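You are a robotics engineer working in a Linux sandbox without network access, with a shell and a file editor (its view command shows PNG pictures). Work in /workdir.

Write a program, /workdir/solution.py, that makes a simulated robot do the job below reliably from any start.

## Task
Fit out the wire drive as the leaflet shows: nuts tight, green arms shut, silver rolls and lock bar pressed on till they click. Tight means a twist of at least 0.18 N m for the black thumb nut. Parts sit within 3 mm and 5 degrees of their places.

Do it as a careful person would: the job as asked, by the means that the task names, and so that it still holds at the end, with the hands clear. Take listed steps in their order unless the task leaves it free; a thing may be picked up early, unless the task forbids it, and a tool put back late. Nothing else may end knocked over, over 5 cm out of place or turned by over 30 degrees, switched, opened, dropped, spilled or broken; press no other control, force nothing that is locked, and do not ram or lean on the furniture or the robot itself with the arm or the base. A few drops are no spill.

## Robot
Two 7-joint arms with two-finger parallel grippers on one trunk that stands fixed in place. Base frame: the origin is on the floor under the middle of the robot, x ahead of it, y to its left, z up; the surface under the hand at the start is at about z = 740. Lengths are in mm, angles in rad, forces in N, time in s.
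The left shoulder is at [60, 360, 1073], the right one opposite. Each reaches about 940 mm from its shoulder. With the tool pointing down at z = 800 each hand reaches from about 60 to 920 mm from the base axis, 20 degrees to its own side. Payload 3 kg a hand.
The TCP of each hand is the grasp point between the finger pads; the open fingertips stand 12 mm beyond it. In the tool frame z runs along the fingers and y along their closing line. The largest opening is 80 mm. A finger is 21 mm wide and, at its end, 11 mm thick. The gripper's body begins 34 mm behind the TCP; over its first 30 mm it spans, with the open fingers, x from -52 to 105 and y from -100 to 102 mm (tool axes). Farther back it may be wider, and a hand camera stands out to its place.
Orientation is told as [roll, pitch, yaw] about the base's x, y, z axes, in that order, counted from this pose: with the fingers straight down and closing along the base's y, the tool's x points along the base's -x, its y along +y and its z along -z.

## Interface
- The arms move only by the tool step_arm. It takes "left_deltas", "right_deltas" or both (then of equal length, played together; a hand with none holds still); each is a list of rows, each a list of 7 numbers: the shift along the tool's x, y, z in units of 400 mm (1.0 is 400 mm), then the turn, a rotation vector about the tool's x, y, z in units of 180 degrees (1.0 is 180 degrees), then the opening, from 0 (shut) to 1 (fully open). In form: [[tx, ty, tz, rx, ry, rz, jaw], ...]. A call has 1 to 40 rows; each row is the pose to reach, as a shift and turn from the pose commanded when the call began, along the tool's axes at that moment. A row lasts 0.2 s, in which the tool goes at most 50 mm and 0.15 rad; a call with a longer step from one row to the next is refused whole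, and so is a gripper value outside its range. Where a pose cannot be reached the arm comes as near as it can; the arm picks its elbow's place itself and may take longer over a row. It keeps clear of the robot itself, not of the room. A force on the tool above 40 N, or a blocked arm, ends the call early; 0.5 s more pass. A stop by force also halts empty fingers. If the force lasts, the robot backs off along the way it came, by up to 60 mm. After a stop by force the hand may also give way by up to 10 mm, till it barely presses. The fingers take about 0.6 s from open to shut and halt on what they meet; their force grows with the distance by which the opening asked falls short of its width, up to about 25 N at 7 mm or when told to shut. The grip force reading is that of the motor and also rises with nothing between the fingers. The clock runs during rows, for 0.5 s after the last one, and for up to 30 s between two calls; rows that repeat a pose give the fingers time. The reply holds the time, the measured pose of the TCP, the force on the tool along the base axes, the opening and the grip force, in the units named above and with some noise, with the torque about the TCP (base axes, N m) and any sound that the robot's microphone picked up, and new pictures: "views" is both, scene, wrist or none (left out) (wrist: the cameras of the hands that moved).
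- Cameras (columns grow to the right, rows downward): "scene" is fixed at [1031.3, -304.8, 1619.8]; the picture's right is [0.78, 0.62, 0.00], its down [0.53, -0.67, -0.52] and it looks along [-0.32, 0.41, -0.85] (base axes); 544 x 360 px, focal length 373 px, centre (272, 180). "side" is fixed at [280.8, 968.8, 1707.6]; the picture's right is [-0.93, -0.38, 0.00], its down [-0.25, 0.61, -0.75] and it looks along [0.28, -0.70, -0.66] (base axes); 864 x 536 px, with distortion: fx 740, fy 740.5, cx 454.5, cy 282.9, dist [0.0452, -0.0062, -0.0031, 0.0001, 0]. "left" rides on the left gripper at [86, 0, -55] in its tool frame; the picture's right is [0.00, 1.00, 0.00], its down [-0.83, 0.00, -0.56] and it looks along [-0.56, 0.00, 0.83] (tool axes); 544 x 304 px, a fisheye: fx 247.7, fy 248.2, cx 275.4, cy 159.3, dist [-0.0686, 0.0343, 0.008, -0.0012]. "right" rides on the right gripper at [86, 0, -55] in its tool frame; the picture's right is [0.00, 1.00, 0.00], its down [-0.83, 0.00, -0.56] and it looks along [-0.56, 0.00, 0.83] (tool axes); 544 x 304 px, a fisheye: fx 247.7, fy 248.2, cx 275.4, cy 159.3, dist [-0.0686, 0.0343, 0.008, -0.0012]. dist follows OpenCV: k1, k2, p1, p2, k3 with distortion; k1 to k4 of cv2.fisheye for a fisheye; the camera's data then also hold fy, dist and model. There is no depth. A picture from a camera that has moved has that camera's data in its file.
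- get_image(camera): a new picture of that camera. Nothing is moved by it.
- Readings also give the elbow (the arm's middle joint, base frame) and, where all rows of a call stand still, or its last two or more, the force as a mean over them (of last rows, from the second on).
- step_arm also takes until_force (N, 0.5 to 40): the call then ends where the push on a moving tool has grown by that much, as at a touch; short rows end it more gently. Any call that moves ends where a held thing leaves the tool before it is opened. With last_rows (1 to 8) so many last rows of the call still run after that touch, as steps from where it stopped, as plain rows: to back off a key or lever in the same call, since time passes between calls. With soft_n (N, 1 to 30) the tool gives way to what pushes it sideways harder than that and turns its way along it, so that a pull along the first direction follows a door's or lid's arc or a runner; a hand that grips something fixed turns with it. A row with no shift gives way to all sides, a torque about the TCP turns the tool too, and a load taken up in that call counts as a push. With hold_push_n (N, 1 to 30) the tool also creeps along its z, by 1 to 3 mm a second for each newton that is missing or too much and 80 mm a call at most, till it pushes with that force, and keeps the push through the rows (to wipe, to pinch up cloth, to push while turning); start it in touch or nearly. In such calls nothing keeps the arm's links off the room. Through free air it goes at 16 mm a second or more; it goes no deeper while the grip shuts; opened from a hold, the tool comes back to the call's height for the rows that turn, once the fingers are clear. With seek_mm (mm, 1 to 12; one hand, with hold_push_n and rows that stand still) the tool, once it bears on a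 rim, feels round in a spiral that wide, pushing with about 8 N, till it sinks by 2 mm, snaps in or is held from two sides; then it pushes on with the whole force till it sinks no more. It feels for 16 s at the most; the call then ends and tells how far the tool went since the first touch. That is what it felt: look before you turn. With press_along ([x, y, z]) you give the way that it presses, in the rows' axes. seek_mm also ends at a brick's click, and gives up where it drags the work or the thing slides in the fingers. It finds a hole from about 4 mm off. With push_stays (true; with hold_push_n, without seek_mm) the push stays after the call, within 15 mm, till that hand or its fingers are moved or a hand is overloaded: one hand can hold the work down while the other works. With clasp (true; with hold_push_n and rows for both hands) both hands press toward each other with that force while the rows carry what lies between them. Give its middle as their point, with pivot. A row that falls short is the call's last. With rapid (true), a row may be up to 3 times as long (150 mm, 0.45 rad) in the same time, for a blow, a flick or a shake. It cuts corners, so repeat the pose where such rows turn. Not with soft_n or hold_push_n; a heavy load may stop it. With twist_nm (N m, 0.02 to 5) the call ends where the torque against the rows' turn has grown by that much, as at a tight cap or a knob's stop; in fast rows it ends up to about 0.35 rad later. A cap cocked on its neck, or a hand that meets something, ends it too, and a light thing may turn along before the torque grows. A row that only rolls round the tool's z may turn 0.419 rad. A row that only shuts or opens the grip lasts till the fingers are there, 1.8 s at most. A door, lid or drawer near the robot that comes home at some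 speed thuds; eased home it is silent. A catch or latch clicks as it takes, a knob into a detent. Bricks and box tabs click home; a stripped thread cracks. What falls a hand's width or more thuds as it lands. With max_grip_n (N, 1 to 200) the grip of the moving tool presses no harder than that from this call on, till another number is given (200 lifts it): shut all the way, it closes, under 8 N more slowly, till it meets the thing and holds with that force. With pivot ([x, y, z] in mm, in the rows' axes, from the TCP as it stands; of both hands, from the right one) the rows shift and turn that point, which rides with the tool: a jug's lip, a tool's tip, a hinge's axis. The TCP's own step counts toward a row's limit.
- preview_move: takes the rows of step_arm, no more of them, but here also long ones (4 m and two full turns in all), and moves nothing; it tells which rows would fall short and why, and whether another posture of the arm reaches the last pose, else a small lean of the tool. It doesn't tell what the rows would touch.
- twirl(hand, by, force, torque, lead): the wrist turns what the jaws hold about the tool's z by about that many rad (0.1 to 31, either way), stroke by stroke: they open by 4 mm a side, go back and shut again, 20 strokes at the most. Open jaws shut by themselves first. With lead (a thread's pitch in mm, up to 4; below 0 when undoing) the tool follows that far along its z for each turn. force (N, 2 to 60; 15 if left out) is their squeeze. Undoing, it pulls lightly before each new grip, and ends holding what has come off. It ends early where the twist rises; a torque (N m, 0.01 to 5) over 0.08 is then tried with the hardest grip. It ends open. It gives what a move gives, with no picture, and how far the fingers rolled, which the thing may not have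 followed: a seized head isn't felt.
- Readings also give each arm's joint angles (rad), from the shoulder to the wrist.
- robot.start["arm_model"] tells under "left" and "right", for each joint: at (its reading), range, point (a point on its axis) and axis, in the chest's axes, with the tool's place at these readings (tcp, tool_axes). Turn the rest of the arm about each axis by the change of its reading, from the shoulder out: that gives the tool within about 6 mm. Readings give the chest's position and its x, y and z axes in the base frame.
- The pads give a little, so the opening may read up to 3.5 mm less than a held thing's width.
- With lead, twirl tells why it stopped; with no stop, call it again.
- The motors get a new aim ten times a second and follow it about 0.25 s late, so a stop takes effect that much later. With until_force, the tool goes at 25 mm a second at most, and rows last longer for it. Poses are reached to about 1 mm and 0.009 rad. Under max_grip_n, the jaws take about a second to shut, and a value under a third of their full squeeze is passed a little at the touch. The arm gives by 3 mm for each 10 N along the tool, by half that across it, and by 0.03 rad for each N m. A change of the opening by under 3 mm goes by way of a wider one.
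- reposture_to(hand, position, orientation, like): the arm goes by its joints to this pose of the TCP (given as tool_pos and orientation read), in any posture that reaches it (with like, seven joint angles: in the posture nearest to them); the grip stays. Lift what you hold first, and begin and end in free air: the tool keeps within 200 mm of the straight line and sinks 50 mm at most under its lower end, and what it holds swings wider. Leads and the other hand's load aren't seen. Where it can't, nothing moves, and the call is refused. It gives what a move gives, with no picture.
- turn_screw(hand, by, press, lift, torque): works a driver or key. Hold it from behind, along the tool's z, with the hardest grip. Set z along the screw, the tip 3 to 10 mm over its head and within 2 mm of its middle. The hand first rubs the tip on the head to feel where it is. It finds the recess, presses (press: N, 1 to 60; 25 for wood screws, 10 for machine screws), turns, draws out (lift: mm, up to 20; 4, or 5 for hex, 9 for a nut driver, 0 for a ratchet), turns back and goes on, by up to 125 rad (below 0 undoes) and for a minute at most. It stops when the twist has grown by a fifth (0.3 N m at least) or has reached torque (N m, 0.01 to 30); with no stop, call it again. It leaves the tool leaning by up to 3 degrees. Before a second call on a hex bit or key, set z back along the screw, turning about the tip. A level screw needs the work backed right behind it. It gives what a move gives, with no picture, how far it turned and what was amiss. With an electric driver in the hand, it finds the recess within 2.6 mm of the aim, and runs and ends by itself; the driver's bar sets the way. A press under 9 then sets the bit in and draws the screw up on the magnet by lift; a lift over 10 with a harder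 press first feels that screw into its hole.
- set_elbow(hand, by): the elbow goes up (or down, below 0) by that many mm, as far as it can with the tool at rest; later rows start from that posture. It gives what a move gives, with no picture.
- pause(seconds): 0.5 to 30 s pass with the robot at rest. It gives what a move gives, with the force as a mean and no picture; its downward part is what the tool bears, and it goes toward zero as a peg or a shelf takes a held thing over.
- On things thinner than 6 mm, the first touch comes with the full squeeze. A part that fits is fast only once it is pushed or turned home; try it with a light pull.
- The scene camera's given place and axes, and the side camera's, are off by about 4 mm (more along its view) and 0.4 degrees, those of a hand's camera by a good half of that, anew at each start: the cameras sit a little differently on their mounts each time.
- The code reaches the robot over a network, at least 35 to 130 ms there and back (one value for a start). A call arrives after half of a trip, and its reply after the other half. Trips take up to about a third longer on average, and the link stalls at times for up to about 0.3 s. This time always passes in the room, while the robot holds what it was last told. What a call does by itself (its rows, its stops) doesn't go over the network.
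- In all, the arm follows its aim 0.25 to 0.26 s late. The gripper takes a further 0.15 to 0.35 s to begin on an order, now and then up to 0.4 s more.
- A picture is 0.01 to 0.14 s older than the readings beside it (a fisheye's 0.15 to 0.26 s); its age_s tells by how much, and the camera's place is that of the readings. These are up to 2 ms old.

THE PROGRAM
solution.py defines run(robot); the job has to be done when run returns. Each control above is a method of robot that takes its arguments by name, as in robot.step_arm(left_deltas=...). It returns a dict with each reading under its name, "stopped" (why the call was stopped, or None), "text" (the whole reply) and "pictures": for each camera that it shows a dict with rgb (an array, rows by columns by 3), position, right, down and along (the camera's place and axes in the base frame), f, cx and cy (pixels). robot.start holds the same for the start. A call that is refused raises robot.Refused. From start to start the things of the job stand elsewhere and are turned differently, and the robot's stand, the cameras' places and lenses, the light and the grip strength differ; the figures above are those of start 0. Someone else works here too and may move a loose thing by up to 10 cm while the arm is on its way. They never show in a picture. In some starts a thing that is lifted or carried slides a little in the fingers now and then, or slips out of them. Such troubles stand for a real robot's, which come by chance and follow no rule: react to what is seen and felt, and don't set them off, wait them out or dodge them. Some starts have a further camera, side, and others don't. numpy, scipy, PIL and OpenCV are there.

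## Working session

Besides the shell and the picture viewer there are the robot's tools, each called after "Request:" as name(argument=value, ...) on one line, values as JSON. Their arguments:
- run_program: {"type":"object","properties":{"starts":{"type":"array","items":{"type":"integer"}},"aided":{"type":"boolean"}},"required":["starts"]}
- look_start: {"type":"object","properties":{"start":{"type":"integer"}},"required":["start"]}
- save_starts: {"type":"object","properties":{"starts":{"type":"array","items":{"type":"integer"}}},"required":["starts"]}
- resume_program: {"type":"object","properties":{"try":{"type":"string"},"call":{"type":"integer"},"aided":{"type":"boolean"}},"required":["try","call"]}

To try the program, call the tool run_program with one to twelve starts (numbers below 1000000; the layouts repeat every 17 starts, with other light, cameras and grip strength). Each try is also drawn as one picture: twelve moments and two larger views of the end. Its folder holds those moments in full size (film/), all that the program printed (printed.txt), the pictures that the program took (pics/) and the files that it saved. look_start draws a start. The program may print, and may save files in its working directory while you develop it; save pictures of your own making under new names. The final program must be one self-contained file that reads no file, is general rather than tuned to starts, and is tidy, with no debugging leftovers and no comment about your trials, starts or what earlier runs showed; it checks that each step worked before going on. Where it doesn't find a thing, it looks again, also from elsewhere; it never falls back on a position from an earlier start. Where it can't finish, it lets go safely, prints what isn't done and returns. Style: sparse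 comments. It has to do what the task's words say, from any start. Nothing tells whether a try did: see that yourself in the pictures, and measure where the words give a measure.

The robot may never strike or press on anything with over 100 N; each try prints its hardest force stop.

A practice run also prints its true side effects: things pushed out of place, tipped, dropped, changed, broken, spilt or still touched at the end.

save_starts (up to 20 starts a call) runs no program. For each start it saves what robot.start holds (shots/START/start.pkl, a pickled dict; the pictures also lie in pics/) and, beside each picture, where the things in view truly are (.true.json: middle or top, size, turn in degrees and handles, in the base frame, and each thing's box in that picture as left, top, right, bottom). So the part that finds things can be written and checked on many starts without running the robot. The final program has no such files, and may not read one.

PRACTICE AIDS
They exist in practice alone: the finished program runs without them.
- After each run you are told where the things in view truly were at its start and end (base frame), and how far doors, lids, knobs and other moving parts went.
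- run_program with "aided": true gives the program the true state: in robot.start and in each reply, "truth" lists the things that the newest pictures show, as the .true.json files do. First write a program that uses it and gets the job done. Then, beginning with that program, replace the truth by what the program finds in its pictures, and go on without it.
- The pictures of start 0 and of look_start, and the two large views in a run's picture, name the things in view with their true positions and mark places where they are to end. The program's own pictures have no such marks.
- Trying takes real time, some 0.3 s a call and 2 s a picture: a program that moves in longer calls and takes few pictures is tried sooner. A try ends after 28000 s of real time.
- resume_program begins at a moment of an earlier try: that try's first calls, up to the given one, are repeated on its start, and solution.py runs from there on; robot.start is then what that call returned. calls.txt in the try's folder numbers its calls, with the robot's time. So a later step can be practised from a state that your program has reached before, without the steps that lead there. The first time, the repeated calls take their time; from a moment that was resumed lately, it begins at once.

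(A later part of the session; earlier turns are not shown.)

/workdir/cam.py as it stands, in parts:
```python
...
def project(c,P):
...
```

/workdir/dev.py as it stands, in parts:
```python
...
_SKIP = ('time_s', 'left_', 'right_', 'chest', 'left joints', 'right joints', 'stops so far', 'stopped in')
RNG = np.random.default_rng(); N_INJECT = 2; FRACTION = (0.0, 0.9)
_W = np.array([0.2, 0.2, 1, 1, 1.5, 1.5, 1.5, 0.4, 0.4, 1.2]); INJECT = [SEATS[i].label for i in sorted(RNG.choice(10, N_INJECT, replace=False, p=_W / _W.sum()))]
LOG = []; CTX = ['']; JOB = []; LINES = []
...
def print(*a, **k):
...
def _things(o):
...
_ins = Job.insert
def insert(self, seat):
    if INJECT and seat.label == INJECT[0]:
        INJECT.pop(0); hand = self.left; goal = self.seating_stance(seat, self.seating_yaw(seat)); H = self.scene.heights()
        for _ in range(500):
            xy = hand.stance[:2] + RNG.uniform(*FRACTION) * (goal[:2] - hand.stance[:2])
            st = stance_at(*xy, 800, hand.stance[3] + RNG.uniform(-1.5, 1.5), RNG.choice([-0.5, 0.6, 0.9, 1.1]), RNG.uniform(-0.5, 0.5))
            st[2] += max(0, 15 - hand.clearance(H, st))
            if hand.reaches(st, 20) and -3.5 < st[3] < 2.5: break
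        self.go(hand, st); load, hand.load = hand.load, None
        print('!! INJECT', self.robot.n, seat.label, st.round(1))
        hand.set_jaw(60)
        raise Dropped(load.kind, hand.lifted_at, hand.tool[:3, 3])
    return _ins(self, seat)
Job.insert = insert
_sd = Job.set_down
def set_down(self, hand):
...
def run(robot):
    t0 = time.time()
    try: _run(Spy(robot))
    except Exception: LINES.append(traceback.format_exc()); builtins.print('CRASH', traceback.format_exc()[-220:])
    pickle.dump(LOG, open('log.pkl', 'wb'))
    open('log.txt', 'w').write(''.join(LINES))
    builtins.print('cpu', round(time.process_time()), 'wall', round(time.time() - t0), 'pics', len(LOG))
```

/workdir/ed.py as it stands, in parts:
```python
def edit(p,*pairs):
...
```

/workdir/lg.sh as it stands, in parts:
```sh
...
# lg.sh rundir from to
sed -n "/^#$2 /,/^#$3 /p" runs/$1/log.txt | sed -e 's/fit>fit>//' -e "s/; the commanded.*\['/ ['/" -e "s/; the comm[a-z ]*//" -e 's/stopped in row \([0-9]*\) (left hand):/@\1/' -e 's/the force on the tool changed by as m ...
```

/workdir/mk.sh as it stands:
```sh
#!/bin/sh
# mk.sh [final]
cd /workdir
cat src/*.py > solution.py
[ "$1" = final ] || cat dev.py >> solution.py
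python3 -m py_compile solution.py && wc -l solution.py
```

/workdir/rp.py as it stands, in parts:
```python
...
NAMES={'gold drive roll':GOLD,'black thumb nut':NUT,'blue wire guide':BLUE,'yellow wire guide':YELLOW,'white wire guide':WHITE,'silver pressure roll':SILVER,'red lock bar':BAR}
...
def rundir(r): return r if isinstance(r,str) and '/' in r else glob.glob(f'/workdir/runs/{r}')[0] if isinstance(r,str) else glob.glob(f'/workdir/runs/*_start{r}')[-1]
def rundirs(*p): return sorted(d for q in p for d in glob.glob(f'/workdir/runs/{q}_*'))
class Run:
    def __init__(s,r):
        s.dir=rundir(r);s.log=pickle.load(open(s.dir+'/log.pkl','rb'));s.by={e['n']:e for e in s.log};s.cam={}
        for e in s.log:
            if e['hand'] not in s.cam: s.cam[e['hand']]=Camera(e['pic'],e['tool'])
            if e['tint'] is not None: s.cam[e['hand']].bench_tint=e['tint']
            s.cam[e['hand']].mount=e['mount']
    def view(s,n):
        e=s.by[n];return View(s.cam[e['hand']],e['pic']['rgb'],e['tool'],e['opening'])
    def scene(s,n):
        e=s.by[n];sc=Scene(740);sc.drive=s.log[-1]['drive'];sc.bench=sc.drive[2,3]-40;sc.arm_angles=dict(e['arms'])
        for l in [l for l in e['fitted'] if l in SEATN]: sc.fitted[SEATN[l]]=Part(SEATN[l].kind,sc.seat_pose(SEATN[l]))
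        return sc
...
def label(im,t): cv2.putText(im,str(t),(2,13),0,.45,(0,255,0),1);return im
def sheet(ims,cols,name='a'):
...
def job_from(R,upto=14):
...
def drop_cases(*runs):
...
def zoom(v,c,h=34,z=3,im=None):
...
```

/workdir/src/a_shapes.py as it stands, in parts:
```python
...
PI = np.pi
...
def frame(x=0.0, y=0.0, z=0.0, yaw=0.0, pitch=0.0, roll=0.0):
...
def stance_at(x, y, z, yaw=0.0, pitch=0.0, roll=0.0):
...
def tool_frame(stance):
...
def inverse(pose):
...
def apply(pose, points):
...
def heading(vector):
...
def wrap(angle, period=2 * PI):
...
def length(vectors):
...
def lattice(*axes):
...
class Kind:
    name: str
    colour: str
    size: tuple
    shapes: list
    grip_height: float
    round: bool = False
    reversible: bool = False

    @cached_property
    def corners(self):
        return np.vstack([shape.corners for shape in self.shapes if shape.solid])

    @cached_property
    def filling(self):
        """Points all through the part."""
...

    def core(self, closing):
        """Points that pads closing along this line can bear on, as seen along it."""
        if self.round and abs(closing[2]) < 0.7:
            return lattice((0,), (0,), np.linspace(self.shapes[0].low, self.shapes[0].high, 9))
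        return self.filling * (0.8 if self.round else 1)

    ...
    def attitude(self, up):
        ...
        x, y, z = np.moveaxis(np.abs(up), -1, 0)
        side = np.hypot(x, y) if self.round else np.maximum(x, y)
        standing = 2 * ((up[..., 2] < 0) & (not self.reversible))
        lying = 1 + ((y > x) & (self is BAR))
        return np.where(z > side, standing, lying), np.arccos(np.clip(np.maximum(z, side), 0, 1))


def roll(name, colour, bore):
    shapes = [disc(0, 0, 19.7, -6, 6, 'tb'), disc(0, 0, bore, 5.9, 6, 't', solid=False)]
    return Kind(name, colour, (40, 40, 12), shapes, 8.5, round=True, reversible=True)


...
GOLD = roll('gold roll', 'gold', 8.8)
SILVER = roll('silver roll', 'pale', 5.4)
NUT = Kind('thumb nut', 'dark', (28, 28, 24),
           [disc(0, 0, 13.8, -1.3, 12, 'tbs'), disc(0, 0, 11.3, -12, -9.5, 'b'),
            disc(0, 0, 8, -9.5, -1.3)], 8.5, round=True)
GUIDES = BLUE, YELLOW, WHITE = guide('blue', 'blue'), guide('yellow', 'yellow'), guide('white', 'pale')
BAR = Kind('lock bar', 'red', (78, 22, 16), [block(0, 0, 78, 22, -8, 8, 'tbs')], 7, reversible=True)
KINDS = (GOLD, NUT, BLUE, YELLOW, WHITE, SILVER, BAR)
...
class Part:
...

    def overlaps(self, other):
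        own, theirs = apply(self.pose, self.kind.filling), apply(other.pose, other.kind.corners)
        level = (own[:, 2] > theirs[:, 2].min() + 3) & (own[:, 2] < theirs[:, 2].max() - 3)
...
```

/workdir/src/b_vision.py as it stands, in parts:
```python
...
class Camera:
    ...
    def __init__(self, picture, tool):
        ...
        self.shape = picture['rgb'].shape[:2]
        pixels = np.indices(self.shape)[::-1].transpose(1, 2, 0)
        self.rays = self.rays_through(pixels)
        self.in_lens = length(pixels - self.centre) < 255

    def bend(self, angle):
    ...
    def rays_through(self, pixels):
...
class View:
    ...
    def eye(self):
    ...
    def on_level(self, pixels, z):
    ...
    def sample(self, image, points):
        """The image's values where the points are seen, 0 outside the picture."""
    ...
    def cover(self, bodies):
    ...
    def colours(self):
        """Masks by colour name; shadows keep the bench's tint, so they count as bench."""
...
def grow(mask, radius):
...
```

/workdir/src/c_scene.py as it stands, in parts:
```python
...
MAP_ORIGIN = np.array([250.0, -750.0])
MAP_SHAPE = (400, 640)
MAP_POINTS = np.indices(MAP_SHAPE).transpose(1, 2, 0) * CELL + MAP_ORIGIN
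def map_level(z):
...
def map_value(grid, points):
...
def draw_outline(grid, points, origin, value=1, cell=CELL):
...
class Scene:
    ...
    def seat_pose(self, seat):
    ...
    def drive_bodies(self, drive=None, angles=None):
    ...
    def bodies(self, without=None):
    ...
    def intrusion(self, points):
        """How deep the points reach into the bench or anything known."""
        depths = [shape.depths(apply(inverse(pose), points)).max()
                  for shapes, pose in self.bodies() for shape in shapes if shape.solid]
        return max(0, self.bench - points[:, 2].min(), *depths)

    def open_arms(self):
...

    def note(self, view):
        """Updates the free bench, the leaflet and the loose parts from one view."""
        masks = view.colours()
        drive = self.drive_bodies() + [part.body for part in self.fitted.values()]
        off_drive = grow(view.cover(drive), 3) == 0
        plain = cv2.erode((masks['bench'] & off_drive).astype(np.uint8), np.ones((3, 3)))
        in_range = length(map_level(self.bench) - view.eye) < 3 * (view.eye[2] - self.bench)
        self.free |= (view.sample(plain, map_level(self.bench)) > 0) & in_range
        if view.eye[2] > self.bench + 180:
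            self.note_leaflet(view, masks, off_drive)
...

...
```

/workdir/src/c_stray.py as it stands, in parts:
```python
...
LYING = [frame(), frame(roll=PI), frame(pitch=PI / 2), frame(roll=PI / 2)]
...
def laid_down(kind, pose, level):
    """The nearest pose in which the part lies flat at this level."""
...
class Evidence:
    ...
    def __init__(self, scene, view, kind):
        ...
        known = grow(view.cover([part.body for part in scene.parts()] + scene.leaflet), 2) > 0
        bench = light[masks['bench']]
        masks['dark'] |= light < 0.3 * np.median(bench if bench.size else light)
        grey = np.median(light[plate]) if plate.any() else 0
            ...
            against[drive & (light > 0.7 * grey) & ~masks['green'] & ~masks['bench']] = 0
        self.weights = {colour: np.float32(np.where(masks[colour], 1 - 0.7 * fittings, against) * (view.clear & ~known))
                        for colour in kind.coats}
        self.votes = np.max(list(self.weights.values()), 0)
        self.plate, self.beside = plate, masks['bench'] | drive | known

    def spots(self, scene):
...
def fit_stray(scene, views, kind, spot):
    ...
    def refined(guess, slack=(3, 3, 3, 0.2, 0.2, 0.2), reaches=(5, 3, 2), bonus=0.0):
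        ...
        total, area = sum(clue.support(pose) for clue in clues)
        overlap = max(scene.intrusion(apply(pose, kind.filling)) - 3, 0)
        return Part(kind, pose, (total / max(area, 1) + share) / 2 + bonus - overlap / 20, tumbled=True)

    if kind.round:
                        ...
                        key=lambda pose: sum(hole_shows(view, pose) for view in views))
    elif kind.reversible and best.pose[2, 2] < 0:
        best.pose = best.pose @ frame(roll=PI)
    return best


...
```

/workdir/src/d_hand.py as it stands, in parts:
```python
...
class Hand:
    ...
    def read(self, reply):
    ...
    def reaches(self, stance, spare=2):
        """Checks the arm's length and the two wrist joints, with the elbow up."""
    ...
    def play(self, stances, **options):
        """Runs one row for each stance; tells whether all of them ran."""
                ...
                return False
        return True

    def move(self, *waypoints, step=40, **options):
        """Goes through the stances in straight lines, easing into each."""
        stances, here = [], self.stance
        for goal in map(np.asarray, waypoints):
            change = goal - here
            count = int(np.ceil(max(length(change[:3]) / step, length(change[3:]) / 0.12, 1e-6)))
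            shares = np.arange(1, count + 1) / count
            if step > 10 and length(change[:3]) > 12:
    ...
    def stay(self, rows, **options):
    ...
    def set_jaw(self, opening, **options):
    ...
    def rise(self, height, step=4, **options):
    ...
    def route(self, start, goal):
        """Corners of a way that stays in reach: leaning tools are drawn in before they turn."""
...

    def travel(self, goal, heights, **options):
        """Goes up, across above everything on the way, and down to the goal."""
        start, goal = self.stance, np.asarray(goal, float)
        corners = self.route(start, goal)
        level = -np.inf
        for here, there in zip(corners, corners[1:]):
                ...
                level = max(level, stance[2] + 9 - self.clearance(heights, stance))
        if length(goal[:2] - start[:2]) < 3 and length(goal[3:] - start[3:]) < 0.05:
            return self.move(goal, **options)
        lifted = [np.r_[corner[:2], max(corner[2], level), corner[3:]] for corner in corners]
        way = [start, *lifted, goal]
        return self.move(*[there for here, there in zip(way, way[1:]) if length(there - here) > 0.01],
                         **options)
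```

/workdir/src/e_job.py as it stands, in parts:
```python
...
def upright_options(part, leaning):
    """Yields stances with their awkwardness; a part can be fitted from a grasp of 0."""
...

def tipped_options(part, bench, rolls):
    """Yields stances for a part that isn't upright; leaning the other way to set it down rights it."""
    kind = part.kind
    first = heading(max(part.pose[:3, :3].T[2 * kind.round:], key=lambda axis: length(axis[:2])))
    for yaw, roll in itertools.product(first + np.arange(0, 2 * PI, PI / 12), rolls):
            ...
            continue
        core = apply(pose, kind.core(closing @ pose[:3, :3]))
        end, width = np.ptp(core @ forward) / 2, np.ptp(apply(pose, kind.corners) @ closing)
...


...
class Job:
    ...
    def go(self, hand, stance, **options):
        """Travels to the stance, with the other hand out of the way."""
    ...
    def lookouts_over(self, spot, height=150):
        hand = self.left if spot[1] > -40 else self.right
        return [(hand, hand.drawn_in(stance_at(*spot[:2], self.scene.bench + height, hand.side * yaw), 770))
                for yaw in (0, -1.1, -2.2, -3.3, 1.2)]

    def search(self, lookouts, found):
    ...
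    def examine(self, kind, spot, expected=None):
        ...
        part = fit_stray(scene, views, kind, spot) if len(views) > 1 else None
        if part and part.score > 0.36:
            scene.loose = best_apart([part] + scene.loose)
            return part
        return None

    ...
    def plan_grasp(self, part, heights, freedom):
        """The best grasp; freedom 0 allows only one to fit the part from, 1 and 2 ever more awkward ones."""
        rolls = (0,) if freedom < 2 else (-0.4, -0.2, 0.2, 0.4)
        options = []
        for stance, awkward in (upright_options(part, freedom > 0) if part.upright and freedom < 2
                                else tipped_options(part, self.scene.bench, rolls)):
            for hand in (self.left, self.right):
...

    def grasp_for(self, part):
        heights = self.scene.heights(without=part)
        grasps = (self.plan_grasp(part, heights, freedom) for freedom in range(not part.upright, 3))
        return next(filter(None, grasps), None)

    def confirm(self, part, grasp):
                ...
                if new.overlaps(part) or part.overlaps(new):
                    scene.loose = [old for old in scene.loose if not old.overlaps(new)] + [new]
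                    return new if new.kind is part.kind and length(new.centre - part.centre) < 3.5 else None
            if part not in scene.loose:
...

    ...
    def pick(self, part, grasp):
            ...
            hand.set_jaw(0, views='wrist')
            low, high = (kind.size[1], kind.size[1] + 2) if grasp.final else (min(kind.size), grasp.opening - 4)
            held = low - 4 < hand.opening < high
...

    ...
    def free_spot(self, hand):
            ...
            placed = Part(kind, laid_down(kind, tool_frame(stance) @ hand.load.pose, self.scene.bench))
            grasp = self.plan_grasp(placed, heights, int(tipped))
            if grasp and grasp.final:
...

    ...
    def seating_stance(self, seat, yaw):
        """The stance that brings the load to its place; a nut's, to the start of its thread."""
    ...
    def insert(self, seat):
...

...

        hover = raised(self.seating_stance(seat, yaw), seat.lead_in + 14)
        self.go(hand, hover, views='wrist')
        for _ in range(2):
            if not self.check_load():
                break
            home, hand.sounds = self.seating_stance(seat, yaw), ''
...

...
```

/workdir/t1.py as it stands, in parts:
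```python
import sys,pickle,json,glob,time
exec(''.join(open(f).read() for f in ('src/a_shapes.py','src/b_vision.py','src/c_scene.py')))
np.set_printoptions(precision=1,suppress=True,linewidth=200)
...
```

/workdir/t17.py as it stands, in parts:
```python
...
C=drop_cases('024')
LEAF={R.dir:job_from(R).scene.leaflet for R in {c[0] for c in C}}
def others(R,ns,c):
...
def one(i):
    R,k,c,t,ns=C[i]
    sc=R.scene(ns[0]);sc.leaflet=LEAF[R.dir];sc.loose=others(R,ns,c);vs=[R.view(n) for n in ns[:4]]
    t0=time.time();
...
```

View /workdir/runs/028_start208/film.png

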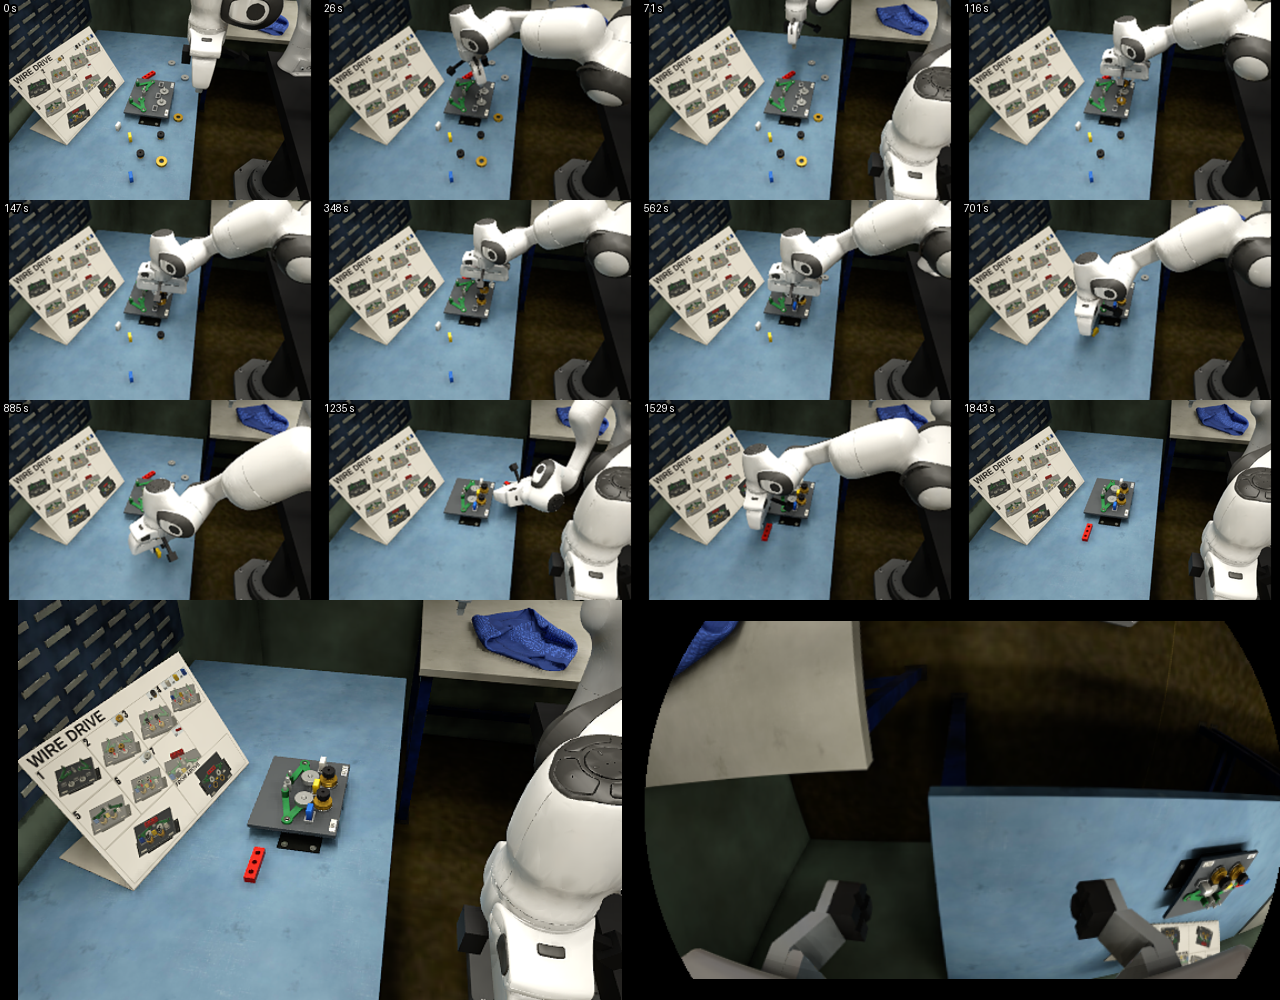

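```bash
cd /workdir; export OMP_NUM_THREADS=1 OPENBLAS_NUM_THREADS=1; cat > t27.py <<'EOF'
from rp import *
C=drop_cases('024') if 0 else None
import os
out=[]
for d in rundirs('023','024'):
    if not os.path.exists(d+'/log.pkl'): continue
    R=Run(d)
    for e in R.log:
        v=None
        for t in e['truth']:
            k=NAMES.get(t['name'])
            if k in (GOLD,SILVER,BAR):
                v=v or R.view(e['n']);c=np.array(t['centre'])
                if length(v.eye-c)<175 and length(v.project(c)-v.camera.centre)<90: out.append((k.name,t['tilt'],d[-7:],e['n'],zoom(v,c,70 if k is BAR else 45,1)))
from collections import Counter
print(Counter((o[0],o[1]) for o in out))
ims=[]
for k in ('gold roll','silver roll','lock bar'):
    for f in (lambda t:t<5,lambda t:t>160):
        L=[o for o in out if o[0]==k and f(o[1])];L=L[::max(1,len(L)//6)][:6]
        ims+=[label(cv2.resize(o[4],(220,220),interpolation=cv2.INTER_CUBIC),f'{o[1]} {o[2]} {o[3]}') for o in L]+[np.zeros((220,220,3),np.uint8)]*(6-len(L))
sheet(ims,6)
EOF
python3 t27.py; grep -n "EX" runs/028_start207/log.txt | tail -12 | cut -c1-100
```

```text
Counter({('gold roll', 0): 43, ('silver roll', 0): 22, ('lock bar', 0): 20, ('gold roll', 10): 4, ('lock bar', 90): 4, ('silver roll', 180): 4, ('lock bar', 180): 4, ('lock bar', 1): 1})
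322:   EX 263 thumb 676 -51 753 t90 s-0.41 ?
333:   EX 273 thumb 830 -11 777 t75 s-0.06 ?
386:   EX 308 thumb 675 151 773 t68 s-0.34 ?
394:   EX 315 thumb 718 151 731 t7 s-0.89 ?
401:   EX 321 thumb 799 124 793 t90 s0.14 ?
408:   EX 327 thumb 825 98 776 t22 s-0.18 ?
418:   EX 336 thumb 782 -57 737 t7 s-0.57 ?
425:   EX 342 thumb 786 -64 746 t6 s-0.06 ?
433:   EX 349 thumb 827 -9 775 t92 s-0.14 ?
445:   EX 360 thumb 676 84 744 t70 s-0.33 ?
458:   EX 372 thumb 673 -50 740 t9 s-0.39 ?
469:   EX 382 thumb 831 -10 778 t79 s-0.03 ?
```

View /workdir/v/a.png

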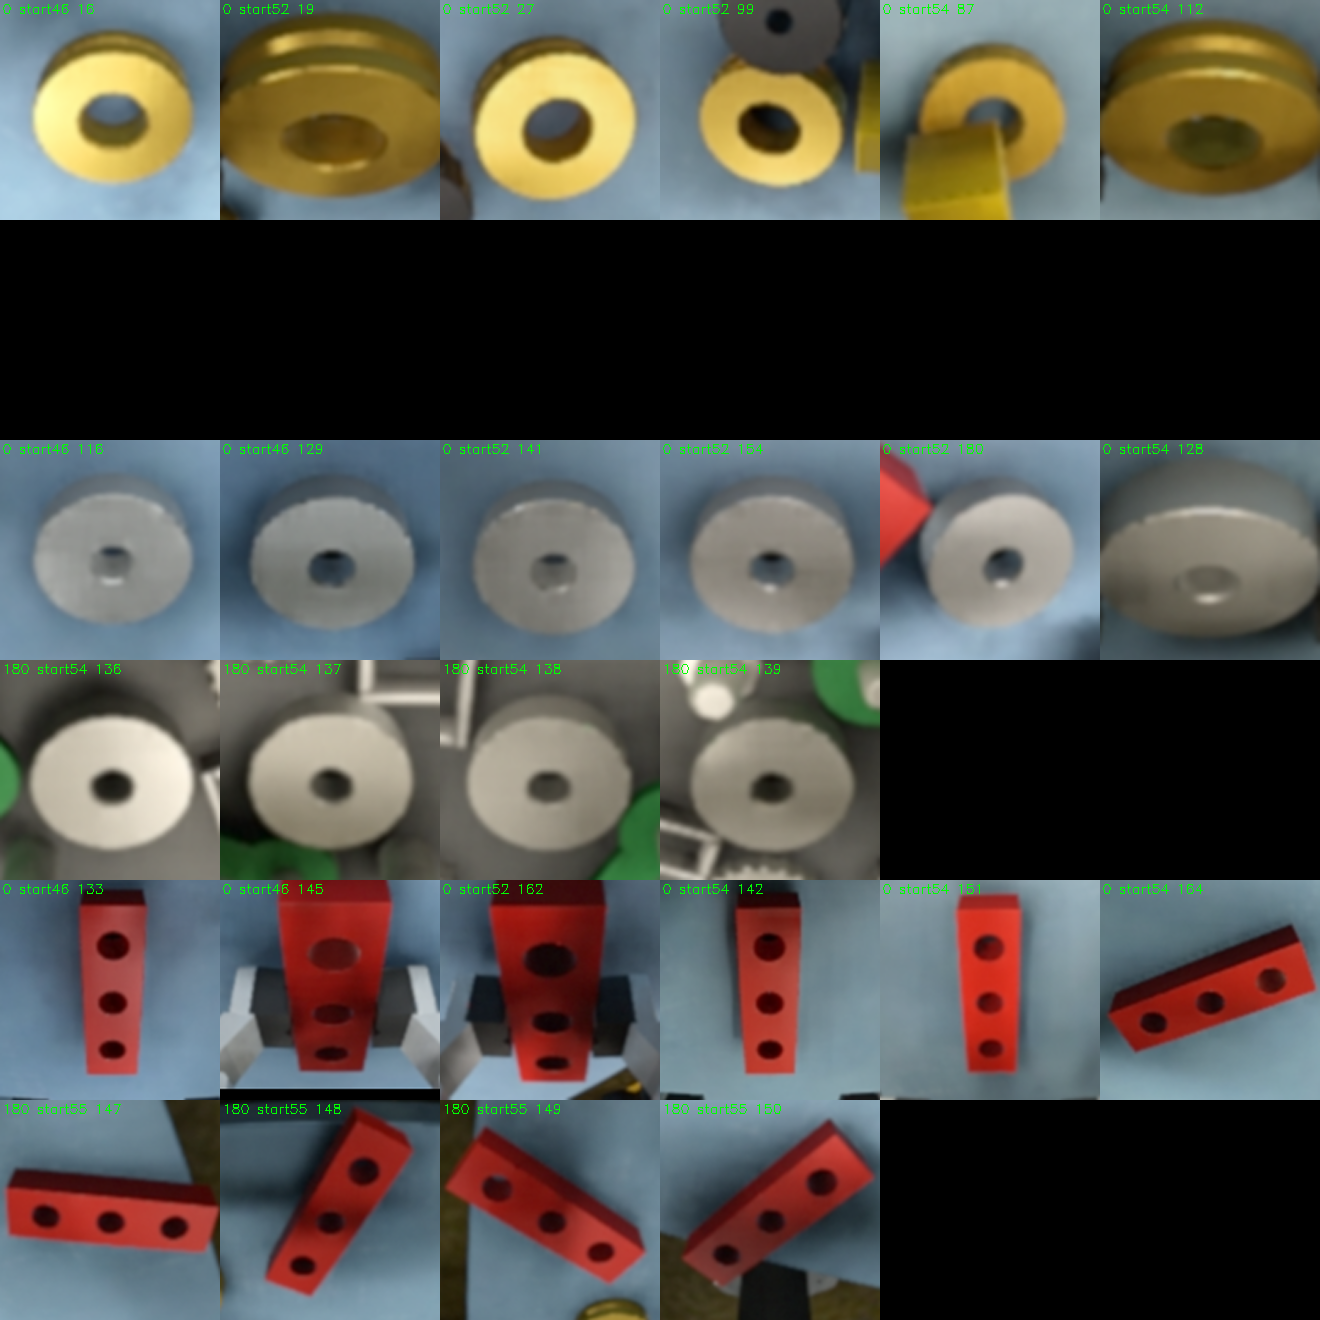

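```bash
cd /workdir; export OMP_NUM_THREADS=1 OPENBLAS_NUM_THREADS=1; grep "EX 190\|EX 196" runs/028_start207/log.txt; cat base_exp.py; cat > t28.py <<'EOF'
from rp import *
import os
for d in rundirs('02*'):
    if not os.path.exists(d+'/log.pkl'): continue
    L=pickle.load(open(d+'/log.pkl','rb'))
    for t in L[-1]['truth']:
        if t['name']=='red lock bar' and abs(t['centre'][2]-812)<3: print(d[-11:],t['yaw'],t['tilt'],'lock bar' in L[-1]['fitted'],end='; ')
print();print(L[-1]['truth'][:3])
EOF
python3 t28.py; cat > t29.py <<'EOF'
from rp import *
R=Run('026_start35');job=job_from(R);sc=job.scene
sc.loose=[]
for xy in ((790,180),(790,179),(700,180),(760,-80),(640,50),(852,50)):
  for nm,ly in (('up',LYING[0]),('down',LYING[1])):
    part=Part(NUT,laid_down(NUT,frame(*xy,0)@ly,sc.bench),tumbled=True);sc.loose=[part]
    t=time.time();g=job.grasp_for(part);print(xy,nm,g and (g.hand.name,g.stance,round(g.cost,1)),round(time.time()-t))
EOF
python3 t29.py
```

```text
   EX 190 thumb 522 45 738 t17 s-0.27 ?
   EX 196 thumb 666 28 761 t102 s-0.43 ?

def true_scene(self, leaflet):
    sc = self.scene; sc.drive = frame(760.2, 50.05, 779.8); sc.bench = 739.8
    sc.loose = [Part(NAMES[t['name']], frame(*t['centre'], np.radians(t['yaw']))) for t in _things(self.robot.start) if t['name'] in NAMES]
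    x, y, yaw = leaflet
    sc.leaflet = [([block(96 + 0.05 * z, 0, 193 - 0.7 * z, 420, z, z + 12) for z in range(0, 265, 12)], frame(x, y, 740, np.radians(yaw + 90)) @ frame(-96))]
    sc.free[125:280, 150:500] = True
def preview(hand, stances):
    rows = []
    prev = hand.stance; path = []
    for st in stances:
        n = int(np.ceil(max(length(st[3:] - prev[3:]) / 0.5, 1)))
        path += list(np.linspace(prev, st, n + 1)[1:]); prev = st
    for st in path:
        step = inverse(hand.aim) @ tool_frame(st)
        rows.append(np.r_[step[:3, 3] / 400, rotation_vector(step) / PI, 1].tolist())
    o = hand.robot.r.preview_move(**{hand.name + '_deltas': rows})
    return o, len(rows)
020_start17 -90.0 0 True; 020_start24 -90.0 0 True; 021_start35 -90.0 0 True; 021_start36 -90.0 0 True; 021_start37 -90.0 0 True; 021_start39 -90.0 0 True; 021_start40 -90.0 0 True; 021_start45 -89.0 0 True; 026_start35 -90.0 0 True; 026_start36 -90.0 0 True; 026_start38 -90.0 0 True; 026_start41 90.0 0 True; 026_start42 -90.0 0 True; 026_start46 -90.0 0 True; 026_start47 -90.0 0 True; 026_start50 -89.0 0 True; 
[{'name': 'gold drive roll', 'centre': [694.0, 14.0, 792.0], 'size': [40.0, 40.0, 12.0], 'yaw': -97.0, 'tilt': 0, 'foot_top_z': [786.0, 798.0]}, {'name': 'gold drive roll', 'centre': [694.0, 86.0, 792.0], 'size': [40.0, 40.0, 12.0], 'yaw': -114.0, 'tilt': 0, 'foot_top_z': [786.0, 798.0]}, {'name': 'blue wire guide', 'centre': [715.0, 128.0, 797.0], 'size': [24.0, 12.0, 34.0], 'yaw': -90.0, 'tilt': 0, 'foot_top_z': [780.0, 814.0]}]
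(790, 180) up ('left', array([790.  , 180.  , 759.7 ,  -1.57,   0.  ,   0.  ]), np.float64(0.2)) 0
(790, 180) down None 6
(790, 179) up None 13
(790, 179) down None 5
(700, 180) up ('left', array([700.  , 180.  , 759.7 ,  -1.57,   0.  ,   0.  ]), np.float64(0.2)) 0
(700, 180) down None 6
(760, -80) up ('right', array([760.  , -80.  , 759.7 ,   1.57,   0.  ,   0.  ]), np.float64(1.2)) 1
(760, -80) down None 5
(640, 50) up None 25
(640, 50) down ('right', array([635.  ,  50.  , 757.6 ,   3.14,   0.8 ,   0.  ]), np.float64(6.1)) 2
(852, 50) up None 9
(852, 50) down None 3
```

```bash
cd /workdir; grep -h "pick>move\|pick>go>travel" runs/028_start211/log.txt | sed -n '/^#2[5-9][0-9]\|^#3[0-4][0-9]/p' | sed -e 's/fit>fit>//;s/; the comm.*//' | cut -c1-220; echo; grep -h "pick>move\|pick>go>travel" runs/028_start210/log.txt | sed -n '/^#2[3-9][0-9]/p' | sed -e 's/fit>fit>//;s/; the comm.*//' | cut -c1-220; sed -n '/^ *309 /p;/^ *308 /p' runs/028_start211/calls.txt; tail -3 runs/028_start211/calls.txt
```

```text
#269 1266 l fetch>pick>go>travel>move  p[759.3, -15.6, 826.5] o[-0.002, 0.001, -0.981] j38.4 F[0.2, 0.9, 0.9]  
#270 1268 l fetch>pick>move {'until_force': 6} p[759.2, -14.9, 809.7] o[-0.003, 0.003, -0.981] j38.4 F[0.8, -0.4, -0.6] stopped in row 6 (left hand): the force on the tool changed by as much as was asked
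#280 1328 r fetch>pick>go>travel>move  p[759.9, -20.0, 844.4] o[-0.002, 0.002, 1.583] j37.8 F[-0.7, -1.1, 0.2]  
#281 1330 r fetch>pick>go>travel>move  p[760.5, -14.5, 825.7] o[-0.002, 0.003, 2.159] j37.8 F[0.1, -0.2, -0.4]  
#282 1332 r fetch>pick>move {'until_force': 6} p[759.8, -14.8, 809.9] o[0.0, 0.003, 2.159] j37.7 F[0.7, -0.6, 0.2] stopped in row 6 (right hand): the force on the tool changed by as much as was asked
#291 1387 r fetch>pick>go>travel>move  p[788.4, -63.6, 838.6] o[0.004, 0.001, 1.587] j38.4 F[0.5, 1.0, 0.3]  
#292 1389 r fetch>pick>go>travel>move  p[793.6, -67.1, 826.1] o[0.002, -0.007, 2.159] j38.4 F[-0.3, 0.2, 0.0]  
#293 1391 r fetch>pick>move {'until_force': 6} p[793.6, -66.0, 796.7] o[0.0, -0.005, 2.159] j38.4 F[0.6, -0.8, 0.2]  
#308 1452 l fetch>pick>go>travel>move  p[613.5, -143.1, 775.7] o[0.005, 0.0, 0.237] j36.7 F[-0.1, 0.7, -0.4]  
#319 1503 l fetch>pick>go>travel>move  p[608.1, -117.9, 787.9] o[0.0, -0.004, -2.794] j36.7 F[-0.4, -0.6, 0.3]  
#330 1550 r fetch>pick>go>travel>move  p[610.0, -141.9, 776.2] o[0.004, 0.002, 0.225] j36.1 F[-0.4, -0.2, -0.4]  
#331 1552 r fetch>pick>move {'until_force': 6} p[610.6, -142.6, 753.6] o[0.004, 0.002, 0.225] j36.1 F[0.4, -0.1, 1.0]  
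#345 1604 l fetch>pick>go>travel>move  p[607.7, -151.1, 774.4] o[0.002, -0.005, -0.167] j36.7 F[-0.4, 0.2, -0.4]  
#346 1606 l fetch>pick>move {'until_force': 6} p[607.6, -151.0, 754.5] o[0.002, -0.005, -0.167] j36.7 F[-0.2, 0.2, -0.8]  

#235 1048 l fetch>pick>go>travel>move  p[636.5, -114.1, 777.6] o[0.002, -0.004, -1.377] j39.6 F[-0.8, 0.2, 0.6]  
#245 1094 r fetch>pick>go>travel>move  p[632.5, -112.8, 802.1] o[-0.002, 0.003, 1.637] j39.8 F[-0.1, 0.4, 0.3]  
#246 1096 r fetch>pick>go>travel>move  p[633.2, -114.6, 775.4] o[0.0, 0.002, 1.756] j39.8 F[-0.6, -0.2, 0.3]  
#247 1098 r fetch>pick>move {'until_force': 6} p[633.5, -114.4, 754.1] o[0.002, 0.002, 1.756] j39.8 F[0.6, 0.3, 0.3]  
#262 1157 l fetch>pick>go>travel>move  p[599.3, -125.6, 775.3] o[0.002, -0.002, 0.194] j35.7 F[0.3, 0.9, -0.3]  
#263 1159 l fetch>pick>move {'until_force': 6} p[600.8, -124.9, 754.1] o[0.002, -0.002, 0.194] j35.7 F[1.1, 0.5, -0.1]  
308 1451.5 s step_arm
309 1452.7 s step_arm
481 1973.3 s step_arm
482 1976.1 s step_arm
483 1979.8 s step_arm
```

```bash
cd /workdir; cp -r src old/src_028; python3 - <<'EOF'
from ed import edit
edit('a_shapes.py',
('''    def core(self, closing):
        """Points that pads closing along this line can bear on, as seen along it."""
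        if self.round and abs(closing[2]) < 0.7:
            return lattice((0,), (0,), np.linspace(self.shapes[0].low, self.shapes[0].high, 9))
''','''    def core(self, closing, firm):
        """Points that pads closing along this line can bear on, as seen along it."""
        if self.round and abs(closing[2]) < 0.7:
            low = self.shapes[0].low if firm else -self.size[2] / 2
            return lattice((0,), (0,), np.linspace(low, self.size[2] / 2, 9))
'''),
("""        standing = 2 * ((up[..., 2] < 0) & (not self.reversible))
        lying = 1 + ((y > x) & (self is BAR))
        return np.where(z > side, standing, lying), np.arccos(np.clip(np.maximum(z, side), 0, 1))
""","""        turns = np.where(z > side, 2 * (up[..., 2] < 0), 1 + ((y > x) & (self is BAR)))
        return turns, np.arccos(np.clip(np.maximum(z, side), 0, 1))
"""),
("    reversible: bool = False\n","    faces_alike: bool = False\n"),
("round=True, reversible=True)","round=True, faces_alike=True)"),
("7, reversible=True)","7, faces_alike=True)"),
('''    def overlaps(self, other):
''','''    def orient_like(self, pose):
        """Of the poses that look the same, takes the one nearest to this."""
        rolls = (0, PI) if self.kind.faces_alike else (0,)
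        self.pose = max((self.pose @ frame(yaw=yaw, roll=roll) for yaw in (0, PI) for roll in rolls),
                        key=lambda own: (own * pose)[:3, :3].sum(0) @ (1, 0, 3))

    def overlaps(self, other):
'''))
edit('c_scene.py',
('''        """How deep the points reach into the bench or anything known."""
        depths = [shape.depths(apply(inverse(pose), points)).max()
                  for shapes, pose in self.bodies() for shape in shapes if shape.solid]
        return max(0, self.bench - points[:, 2].min(), *depths)
''','''        """How deep each point lies in the bench or anything known."""
        depths = [shape.depths(apply(inverse(pose), points))
                  for shapes, pose in self.bodies() for shape in shapes if shape.solid]
        return np.max([self.bench - points[:, 2], *depths], 0)

    def extent(self):
        """A map of the bench's whole top."""
        labels, _ = ndimage.label(ndimage.binary_opening(self.free, iterations=2))
        sizes = np.bincount(labels.ravel())
        grid = np.zeros(MAP_SHAPE, np.uint8)
        draw_outline(grid, MAP_POINTS[self.free & (labels > 0) & (sizes[labels] > 0.2 * sizes[1:].max())], MAP_ORIGIN)
        return grid > 0
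'''),
('''    def note(self, view):
        """Updates the free bench, the leaflet and the loose parts from one view."""
        masks = view.colours()
        drive = self.drive_bodies() + [part.body for part in self.fitted.values()]
        off_drive = grow(view.cover(drive), 3) == 0
        plain = cv2.erode((masks['bench'] & off_drive).astype(np.uint8), np.ones((3, 3)))
        in_range = length(map_level(self.bench) - view.eye) < 3 * (view.eye[2] - self.bench)
        self.free |= (view.sample(plain, map_level(self.bench)) > 0) & in_range
''','''    def note_free(self, view, bench):
        plain = cv2.erode(np.uint8(bench), np.ones((3, 3)))
        in_range = length(map_level(self.bench) - view.eye) < 3 * (view.eye[2] - self.bench)
        self.free |= (view.sample(plain, map_level(self.bench)) > 0) & in_range

    def note(self, view):
        """Updates the free bench, the leaflet and the loose parts from one view."""
        masks = view.colours()
        drive = self.drive_bodies() + [part.body for part in self.fitted.values()]
        off_drive = grow(view.cover(drive), 3) == 0
        self.note_free(view, masks['bench'] & off_drive)
'''))
edit('c_stray.py',
("""        bench = light[masks['bench']]
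""","""        scene.note_free(view, masks['bench'] & ~drive)
        beyond = ~drive & ~map_value(scene.extent(), view.on_level(view.camera.pixels, scene.bench))
        bench = light[masks['bench']]
"""),
("""        self.weights = {colour: np.float32(np.where(masks[colour], 1 - 0.7 * fittings, against) * (view.clear & ~known))
                        for colour in kind.coats}
""","""        favour, counted = (1 - 0.7 * fittings) * ~beyond, view.clear & ~known
        self.weights = {colour: np.float32(np.where(masks[colour], favour, against) * counted)
                        for colour in kind.coats}
"""),
("masks['bench'] | drive | known\n","masks['bench'] | drive | known | beyond\n"),
("""        overlap = max(scene.intrusion(apply(pose, kind.filling)) - 3, 0)
        return Part(kind, pose, (total / max(area, 1) + share) / 2 + bonus - overlap / 20, tumbled=True)
""","""        depths = scene.intrusion(apply(pose, kind.filling))
        overlap = max(depths.max() - 3, 0) / 20 + 3 * max(np.mean(depths > 0) - 0.3, 0)
        return Part(kind, pose, (total / max(area, 1) + share) / 2 + bonus - overlap, tumbled=True)
"""),
("""    elif kind.reversible and best.pose[2, 2] < 0:
        best.pose = best.pose @ frame(roll=PI)
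""",""))
edit('b_vision.py',("""        pixels = np.indices(self.shape)[::-1].transpose(1, 2, 0)
        self.rays = self.rays_through(pixels)
        self.in_lens = length(pixels - self.centre) < 255
""","""        self.pixels = np.indices(self.shape)[::-1].transpose(1, 2, 0)
        self.rays = self.rays_through(self.pixels)
        self.in_lens = length(self.pixels - self.centre) < 255
"""))
edit('d_hand.py',
('''    def travel(self, goal, heights, **options):
        """Goes up, across above everything on the way, and down to the goal."""
        start, goal = self.stance, np.asarray(goal, float)
        corners = self.route(start, goal)
''','''    def way_to(self, goal, heights):
        """Up, across above everything on the way, and down to the goal."""
        start = self.stance
        if length(goal[:2] - start[:2]) < 6 and length(goal[3:] - start[3:]) < 0.05:
            return [goal]
        corners = self.route(start, goal)
'''),
("""        if length(goal[:2] - start[:2]) < 3 and length(goal[3:] - start[3:]) < 0.05:
            return self.move(goal, **options)
""",""),
("""        return self.move(*[there for here, there in zip(way, way[1:]) if length(there - here) > 0.01],
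                         **options)
""","""        return [there for here, there in zip(way, way[1:]) if length(there - here) > 0.01]

    def travel(self, goal, heights, **options):
        for _ in range(2):
            arrived = self.move(*self.way_to(goal, heights), **options)
            if arrived or self.reply['stopped']:
                break
        return arrived
"""))
edit('e_job.py',
('''def tipped_options(part, bench, rolls):
    """Yields stances for a part that isn't upright; leaning the other way to set it down rights it."""
    kind = part.kind
''','''def free_options(part, bench, firm):
    """Yields stances for a part in any pose; leaning the other way to set it down rights it."""
    kind, rolls = part.kind, (0,) if firm else (-0.4, -0.2, 0, 0.2, 0.4)
'''),
("kind.core(closing @ pose[:3, :3])","kind.core(closing @ pose[:3, :3], firm)"),
("""1 and 2 ever more awkward ones.\"\"\"
        rolls = (0,) if freedom < 2 else (-0.4, -0.2, 0.2, 0.4)
""","""1 to 3 ever more awkward ones.\"\"\"
"""),
("""(upright_options(part, freedom > 0) if part.upright and freedom < 2
                                else tipped_options(part, self.scene.bench, rolls)):""",
"""(upright_options(part, leaning=freedom == 1) if freedom < 2
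                                else free_options(part, self.scene.bench, firm=freedom == 2)):"""),
("for freedom in range(not part.upright, 3))","for freedom in range(0 if part.upright else 2, 4))"),
("grasp = self.plan_grasp(placed, heights, int(tipped))","grasp = self.plan_grasp(placed, heights, 2 * tipped)"),
("""        if part and part.score > 0.36:
""","""        if part and part.score > 0.36:
            part.orient_like(expected.pose if expected else scene.drive @ frame(yaw=PI / 2))
"""),
("""                    scene.loose = [old for old in scene.loose if not old.overlaps(new)] + [new]
""","""                    new.orient_like(part.pose)
                    scene.loose = [old for old in scene.loose if not old.overlaps(new)] + [new]
"""),
("if grasp.final else (min(kind.size), grasp.opening - 4)","if grasp.final else (12, grasp.opening - 2)"),
('''        hand = self.left
        yaws = heading(self.scene.drive[:3, 0]) + np.array(seat.hand_yaws)
        return min(yaws, key=lambda yaw: abs(yaw - hand.stance[3]) - 9 * hand.reaches(self.seating_stance(seat, yaw)))
''','''        """The nearest yaw for a round part; the others go in the way round that they lay."""
        hand, along = self.left, self.scene.seat_pose(seat)[:3, 0]

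        def cost(yaw):
            stance = self.seating_stance(seat, yaw)
            askew = length((tool_frame(stance) @ hand.load.pose)[:3, 0] - along)
            return (abs(yaw - hand.stance[3]) if seat.kind.round else askew) - 9 * hand.reaches(stance)

        return min(heading(self.scene.drive[:3, 0]) + np.array(seat.hand_yaws), key=cost)
'''),
("""        self.go(hand, hover, views='wrist')
        for _ in range(2):
""","""        self.go(hand, hover, views='wrist')
        silent = 0
        for _ in range(2):
"""),
("""                return True
            hand.rise(hover[2] - hand.stance[2], until_force=10)
            hand.move(hover, step=4, until_force=10, views='wrist')
        hand.load.tumbled = True
""","""                return True
            silent += hand.tool[2, 3] < home[2] + 2
            hand.rise(hover[2] - hand.stance[2], until_force=10)
            hand.move(hover, step=4, until_force=10, views='wrist')
        if silent == 2:
            # A part that goes all the way on without a click is upside down.
            hand.load.pose = hand.load.pose @ frame(roll=PI)
        hand.load.tumbled = True
"""))
s=open('dev.py').read()
s=s.replace("    pickle.dump(LOG, open('log.pkl', 'wb'))\n","""    for e in LOG: e['pic'] = dict(e['pic'], rgb=cv2.imencode('.png', np.ascontiguousarray(e['pic']['rgb']))[1])
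    for k in range(0, len(LOG), 100): pickle.dump(LOG[k:k + 100], open('log%d.pkl' % (k // 100), 'wb'))
""")
open('dev.py','w').write(s)
s=open('rp.py').read()
s=s.replace("s.log=pickle.load(open(s.dir+'/log.pkl','rb'));","s.log=load_log(s.dir);")
s=s.replace("class Run:","""def load_log(d):
    L=[e for f in sorted(glob.glob(d+'/log*.pkl')) for e in pickle.load(open(f,'rb'))]
    for e in L:
        if e['pic']['rgb'].ndim<3: e['pic']['rgb']=cv2.imdecode(e['pic']['rgb'],1)
    return L
class Run:""")
s=s.replace("for d in glob.glob(f'/workdir/runs/{q}_*'))","for d in glob.glob(f'/workdir/runs/{q}_*') if glob.glob(d+'/log*.pkl'))")
open('rp.py','w').write(s)
s=open('t17.py').read()
s=s.replace("LEAF={R.dir:job_from(R).scene.leaflet for R in {c[0] for c in C}}","SC={R.dir:job_from(R).scene for R in {c[0] for c in C}};LEAF={d:s.leaflet for d,s in SC.items()}").replace("sc.leaflet=LEAF[R.dir];","sc.leaflet=LEAF[R.dir];sc.free=SC[R.dir].free.copy();")
open('t17.py','w').write(s)
EOF
export OMP_NUM_THREADS=1 OPENBLAS_NUM_THREADS=1; python3 t29.py; python3 t17.py
```

```text
(790, 180) up ('left', array([790.  , 180.  , 759.7 ,  -1.57,   0.  ,   0.  ]), np.float64(0.2)) 0
(790, 180) down ('left', array([790.  , 185.  , 766.2 ,   1.57,   1.  ,   0.  ]), np.float64(4.8)) 16
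(790, 179) up ('left', array([790.  , 184.  , 761.2 ,  -1.57,  -0.1 ,   0.  ]), np.float64(2.4)) 12
(790, 179) down ('left', array([790.  , 184.  , 761.2 ,  -1.57,  -0.5 ,   0.  ]), np.float64(5.7)) 18
(700, 180) up ('left', array([700.  , 180.  , 759.7 ,  -1.57,   0.  ,   0.  ]), np.float64(0.2)) 0
(700, 180) down ('left', array([700.  , 185.  , 766.2 ,   1.57,   1.  ,   0.  ]), np.float64(4.8)) 17
(760, -80) up ('right', array([760.  , -80.  , 759.7 ,   1.57,   0.  ,   0.  ]), np.float64(1.2)) 1
(760, -80) down ('right', array([760.  , -85.  , 766.2 ,  -1.57,   1.  ,   0.  ]), np.float64(4.8)) 17
(640, 50) up ('left', array([635.  ,  50.  , 756.27,   0.  ,  -0.3 ,   0.  ]), np.float64(2.4)) 20
(640, 50) down ('right', array([635.  ,  50.  , 757.6 ,   3.14,   0.8 ,   0.  ]), np.float64(6.1)) 4
(852, 50) up None 24
(852, 50) down None 14
10 white guide z757 e[0.3 0.2 2. ] t0/0 s0.53 10s
19 yellow guide z769 e[0.1 0.1 0.3] t0/0 s0.56 9s
```

```bash
cd /workdir; grep -h "tighten" runs/028_start210/log.txt | cut -c1-420; python3 - <<'EOF'
s=open('dev.py').read()
s=s.replace("def insert(self, seat):\n","""MODES = set(); DONE = set()
def insert(self, seat):
    load = self.left.load
    if 'yaw' in MODES and not seat.kind.round and seat not in DONE:
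        load.pose = load.pose @ frame(yaw=PI)
    if 'flip' in MODES and seat.label in FLIP and seat not in DONE:
        DONE.add(seat); load.pose = load.pose @ frame(roll=PI); load.tumbled = True; print('!! FLIP', self.robot.n, seat.label); return False
""")
s=s.replace("_sd = Job.set_down","""_ti = Job.tighten
def tighten(self):
    r = _ti(self); hand = self.left
    if 'torque' in MODES:
        out = []
        def nutyaw(): return [t['yaw'] for t in _things(self.robot.r.get_image(camera='left')) if NAMES.get(t['name']) is NUT and length(hand.tool[:2, 3] - t['centre'][:2]) < 9]
        y0 = nutyaw(); hand.set_jaw(0); hand.stay(4); t0 = hand.reply['left_ft_torque'][2]; st = hand.stance; a0 = heading(hand.tool[:3, 0])
        for k in range(1, 12):
            hand.aim = tool_frame(st + stance_at(0, 0, 0, -0.006 * (k - 1)))
            hand.play([st + stance_at(0, 0, 0, -0.006 * k)] * 4); tq = hand.reply['left_ft_torque'][2] - t0
            out.append('%.3f:%.2f' % (wrap(heading(hand.tool[:3, 0]) - a0), tq))
            if abs(tq) > 0.33: break
        print('!! TORQUE', t0, y0, nutyaw(), ' '.join(out))
    return r
Job.tighten = tighten
_sd = Job.set_down""")
s=s.replace("MODES = set(); DONE","MODES = {'yaw', 'flip', 'torque'}; FLIP = [('left silver roll', 'right silver roll', 'lock bar')[RNG.integers(3)]]; DONE").replace("N_INJECT = 2","N_INJECT = 0")
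open('dev.py','w').write(s)
EOF
./mk.sh
```

```text
#44 209 l fit>fit>tighten {'by': 31, 'force': 15, 'torque': 0.27, 'lead': 1.0} p[694.5, 86.0, 821.4] o[0.0, 0.01, 2.093] j42.1 F[0.2, 0.7, -0.4]  ['fingers rolled: 18.326', 'strokes: 7']
#45 210 l fit>fit>tighten>move  p[694.4, 85.8, 821.3] o[-0.002, -0.002, 2.093] j42.1 F[-1.1, -0.6, -0.1]  
#46 273 l fit>fit>tighten {'by': 31, 'force': 15, 'torque': 0.27, 'lead': 1.0} p[694.5, 86.3, 820.6] o[-0.015, 0.004, 2.086] j42.1 F[-0.5, 0.1, 0.3]  ['fingers rolled: 15.708', 'strokes: 6']
#47 274 l fit>fit>tighten>move  p[693.7, 86.0, 820.0] o[0.004, 0.0, 2.084] j42.1 F[-0.4, -0.4, 0.2]  
#48 310 l fit>fit>tighten {'by': 31, 'force': 15, 'torque': 0.27, 'lead': 1.0} p[694.9, 85.8, 820.3] o[0.0, 0.002, -1.042] j42.1 F[0.2, -0.1, 0.2] the twist at the wrist rose to the torque asked for ['fingers rolled: 4.102', 'strokes: 4', 'stopped: the twist at the wrist rose to the torque asked for']
#59 397 l fit>fit>tighten {'by': 31, 'force': 15, 'torque': 0.27, 'lead': 1.0} p[694.7, 13.7, 821.2] o[-0.005, 0.01, 2.082] j42.2 F[0.5, -0.9, 1.1]  ['fingers rolled: 18.326', 'strokes: 7']
#60 398 l fit>fit>tighten>move  p[693.7, 14.6, 821.0] o[0.004, -0.002, 2.082] j42.2 F[0.2, -0.2, 0.2]  
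#61 462 l fit>fit>tighten {'by': 31, 'force': 15, 'torque': 0.27, 'lead': 1.0} p[694.4, 14.0, 819.6] o[-0.012, 0.003, 2.08] j42.2 F[0.8, 0.4, 0.7]  ['fingers rolled: 15.708', 'strokes: 6']
#62 462 l fit>fit>tighten>move  p[694.4, 14.0, 819.3] o[0.002, 0.002, 2.079] j42.2 F[0.4, 1.0, -0.4]  
#63 499 l fit>fit>tighten {'by': 31, 'force': 15, 'torque': 0.27, 'lead': 1.0} p[694.3, 14.1, 818.5] o[0.0, 0.0, -1.244] j42.2 F[-0.4, -0.2, -0.5] the twist at the wrist rose to the torque asked for ['fingers rolled: 4.102', 'strokes: 4', 'stopped: the twist at the wrist rose to the torque asked for']
1800 solution.py
```

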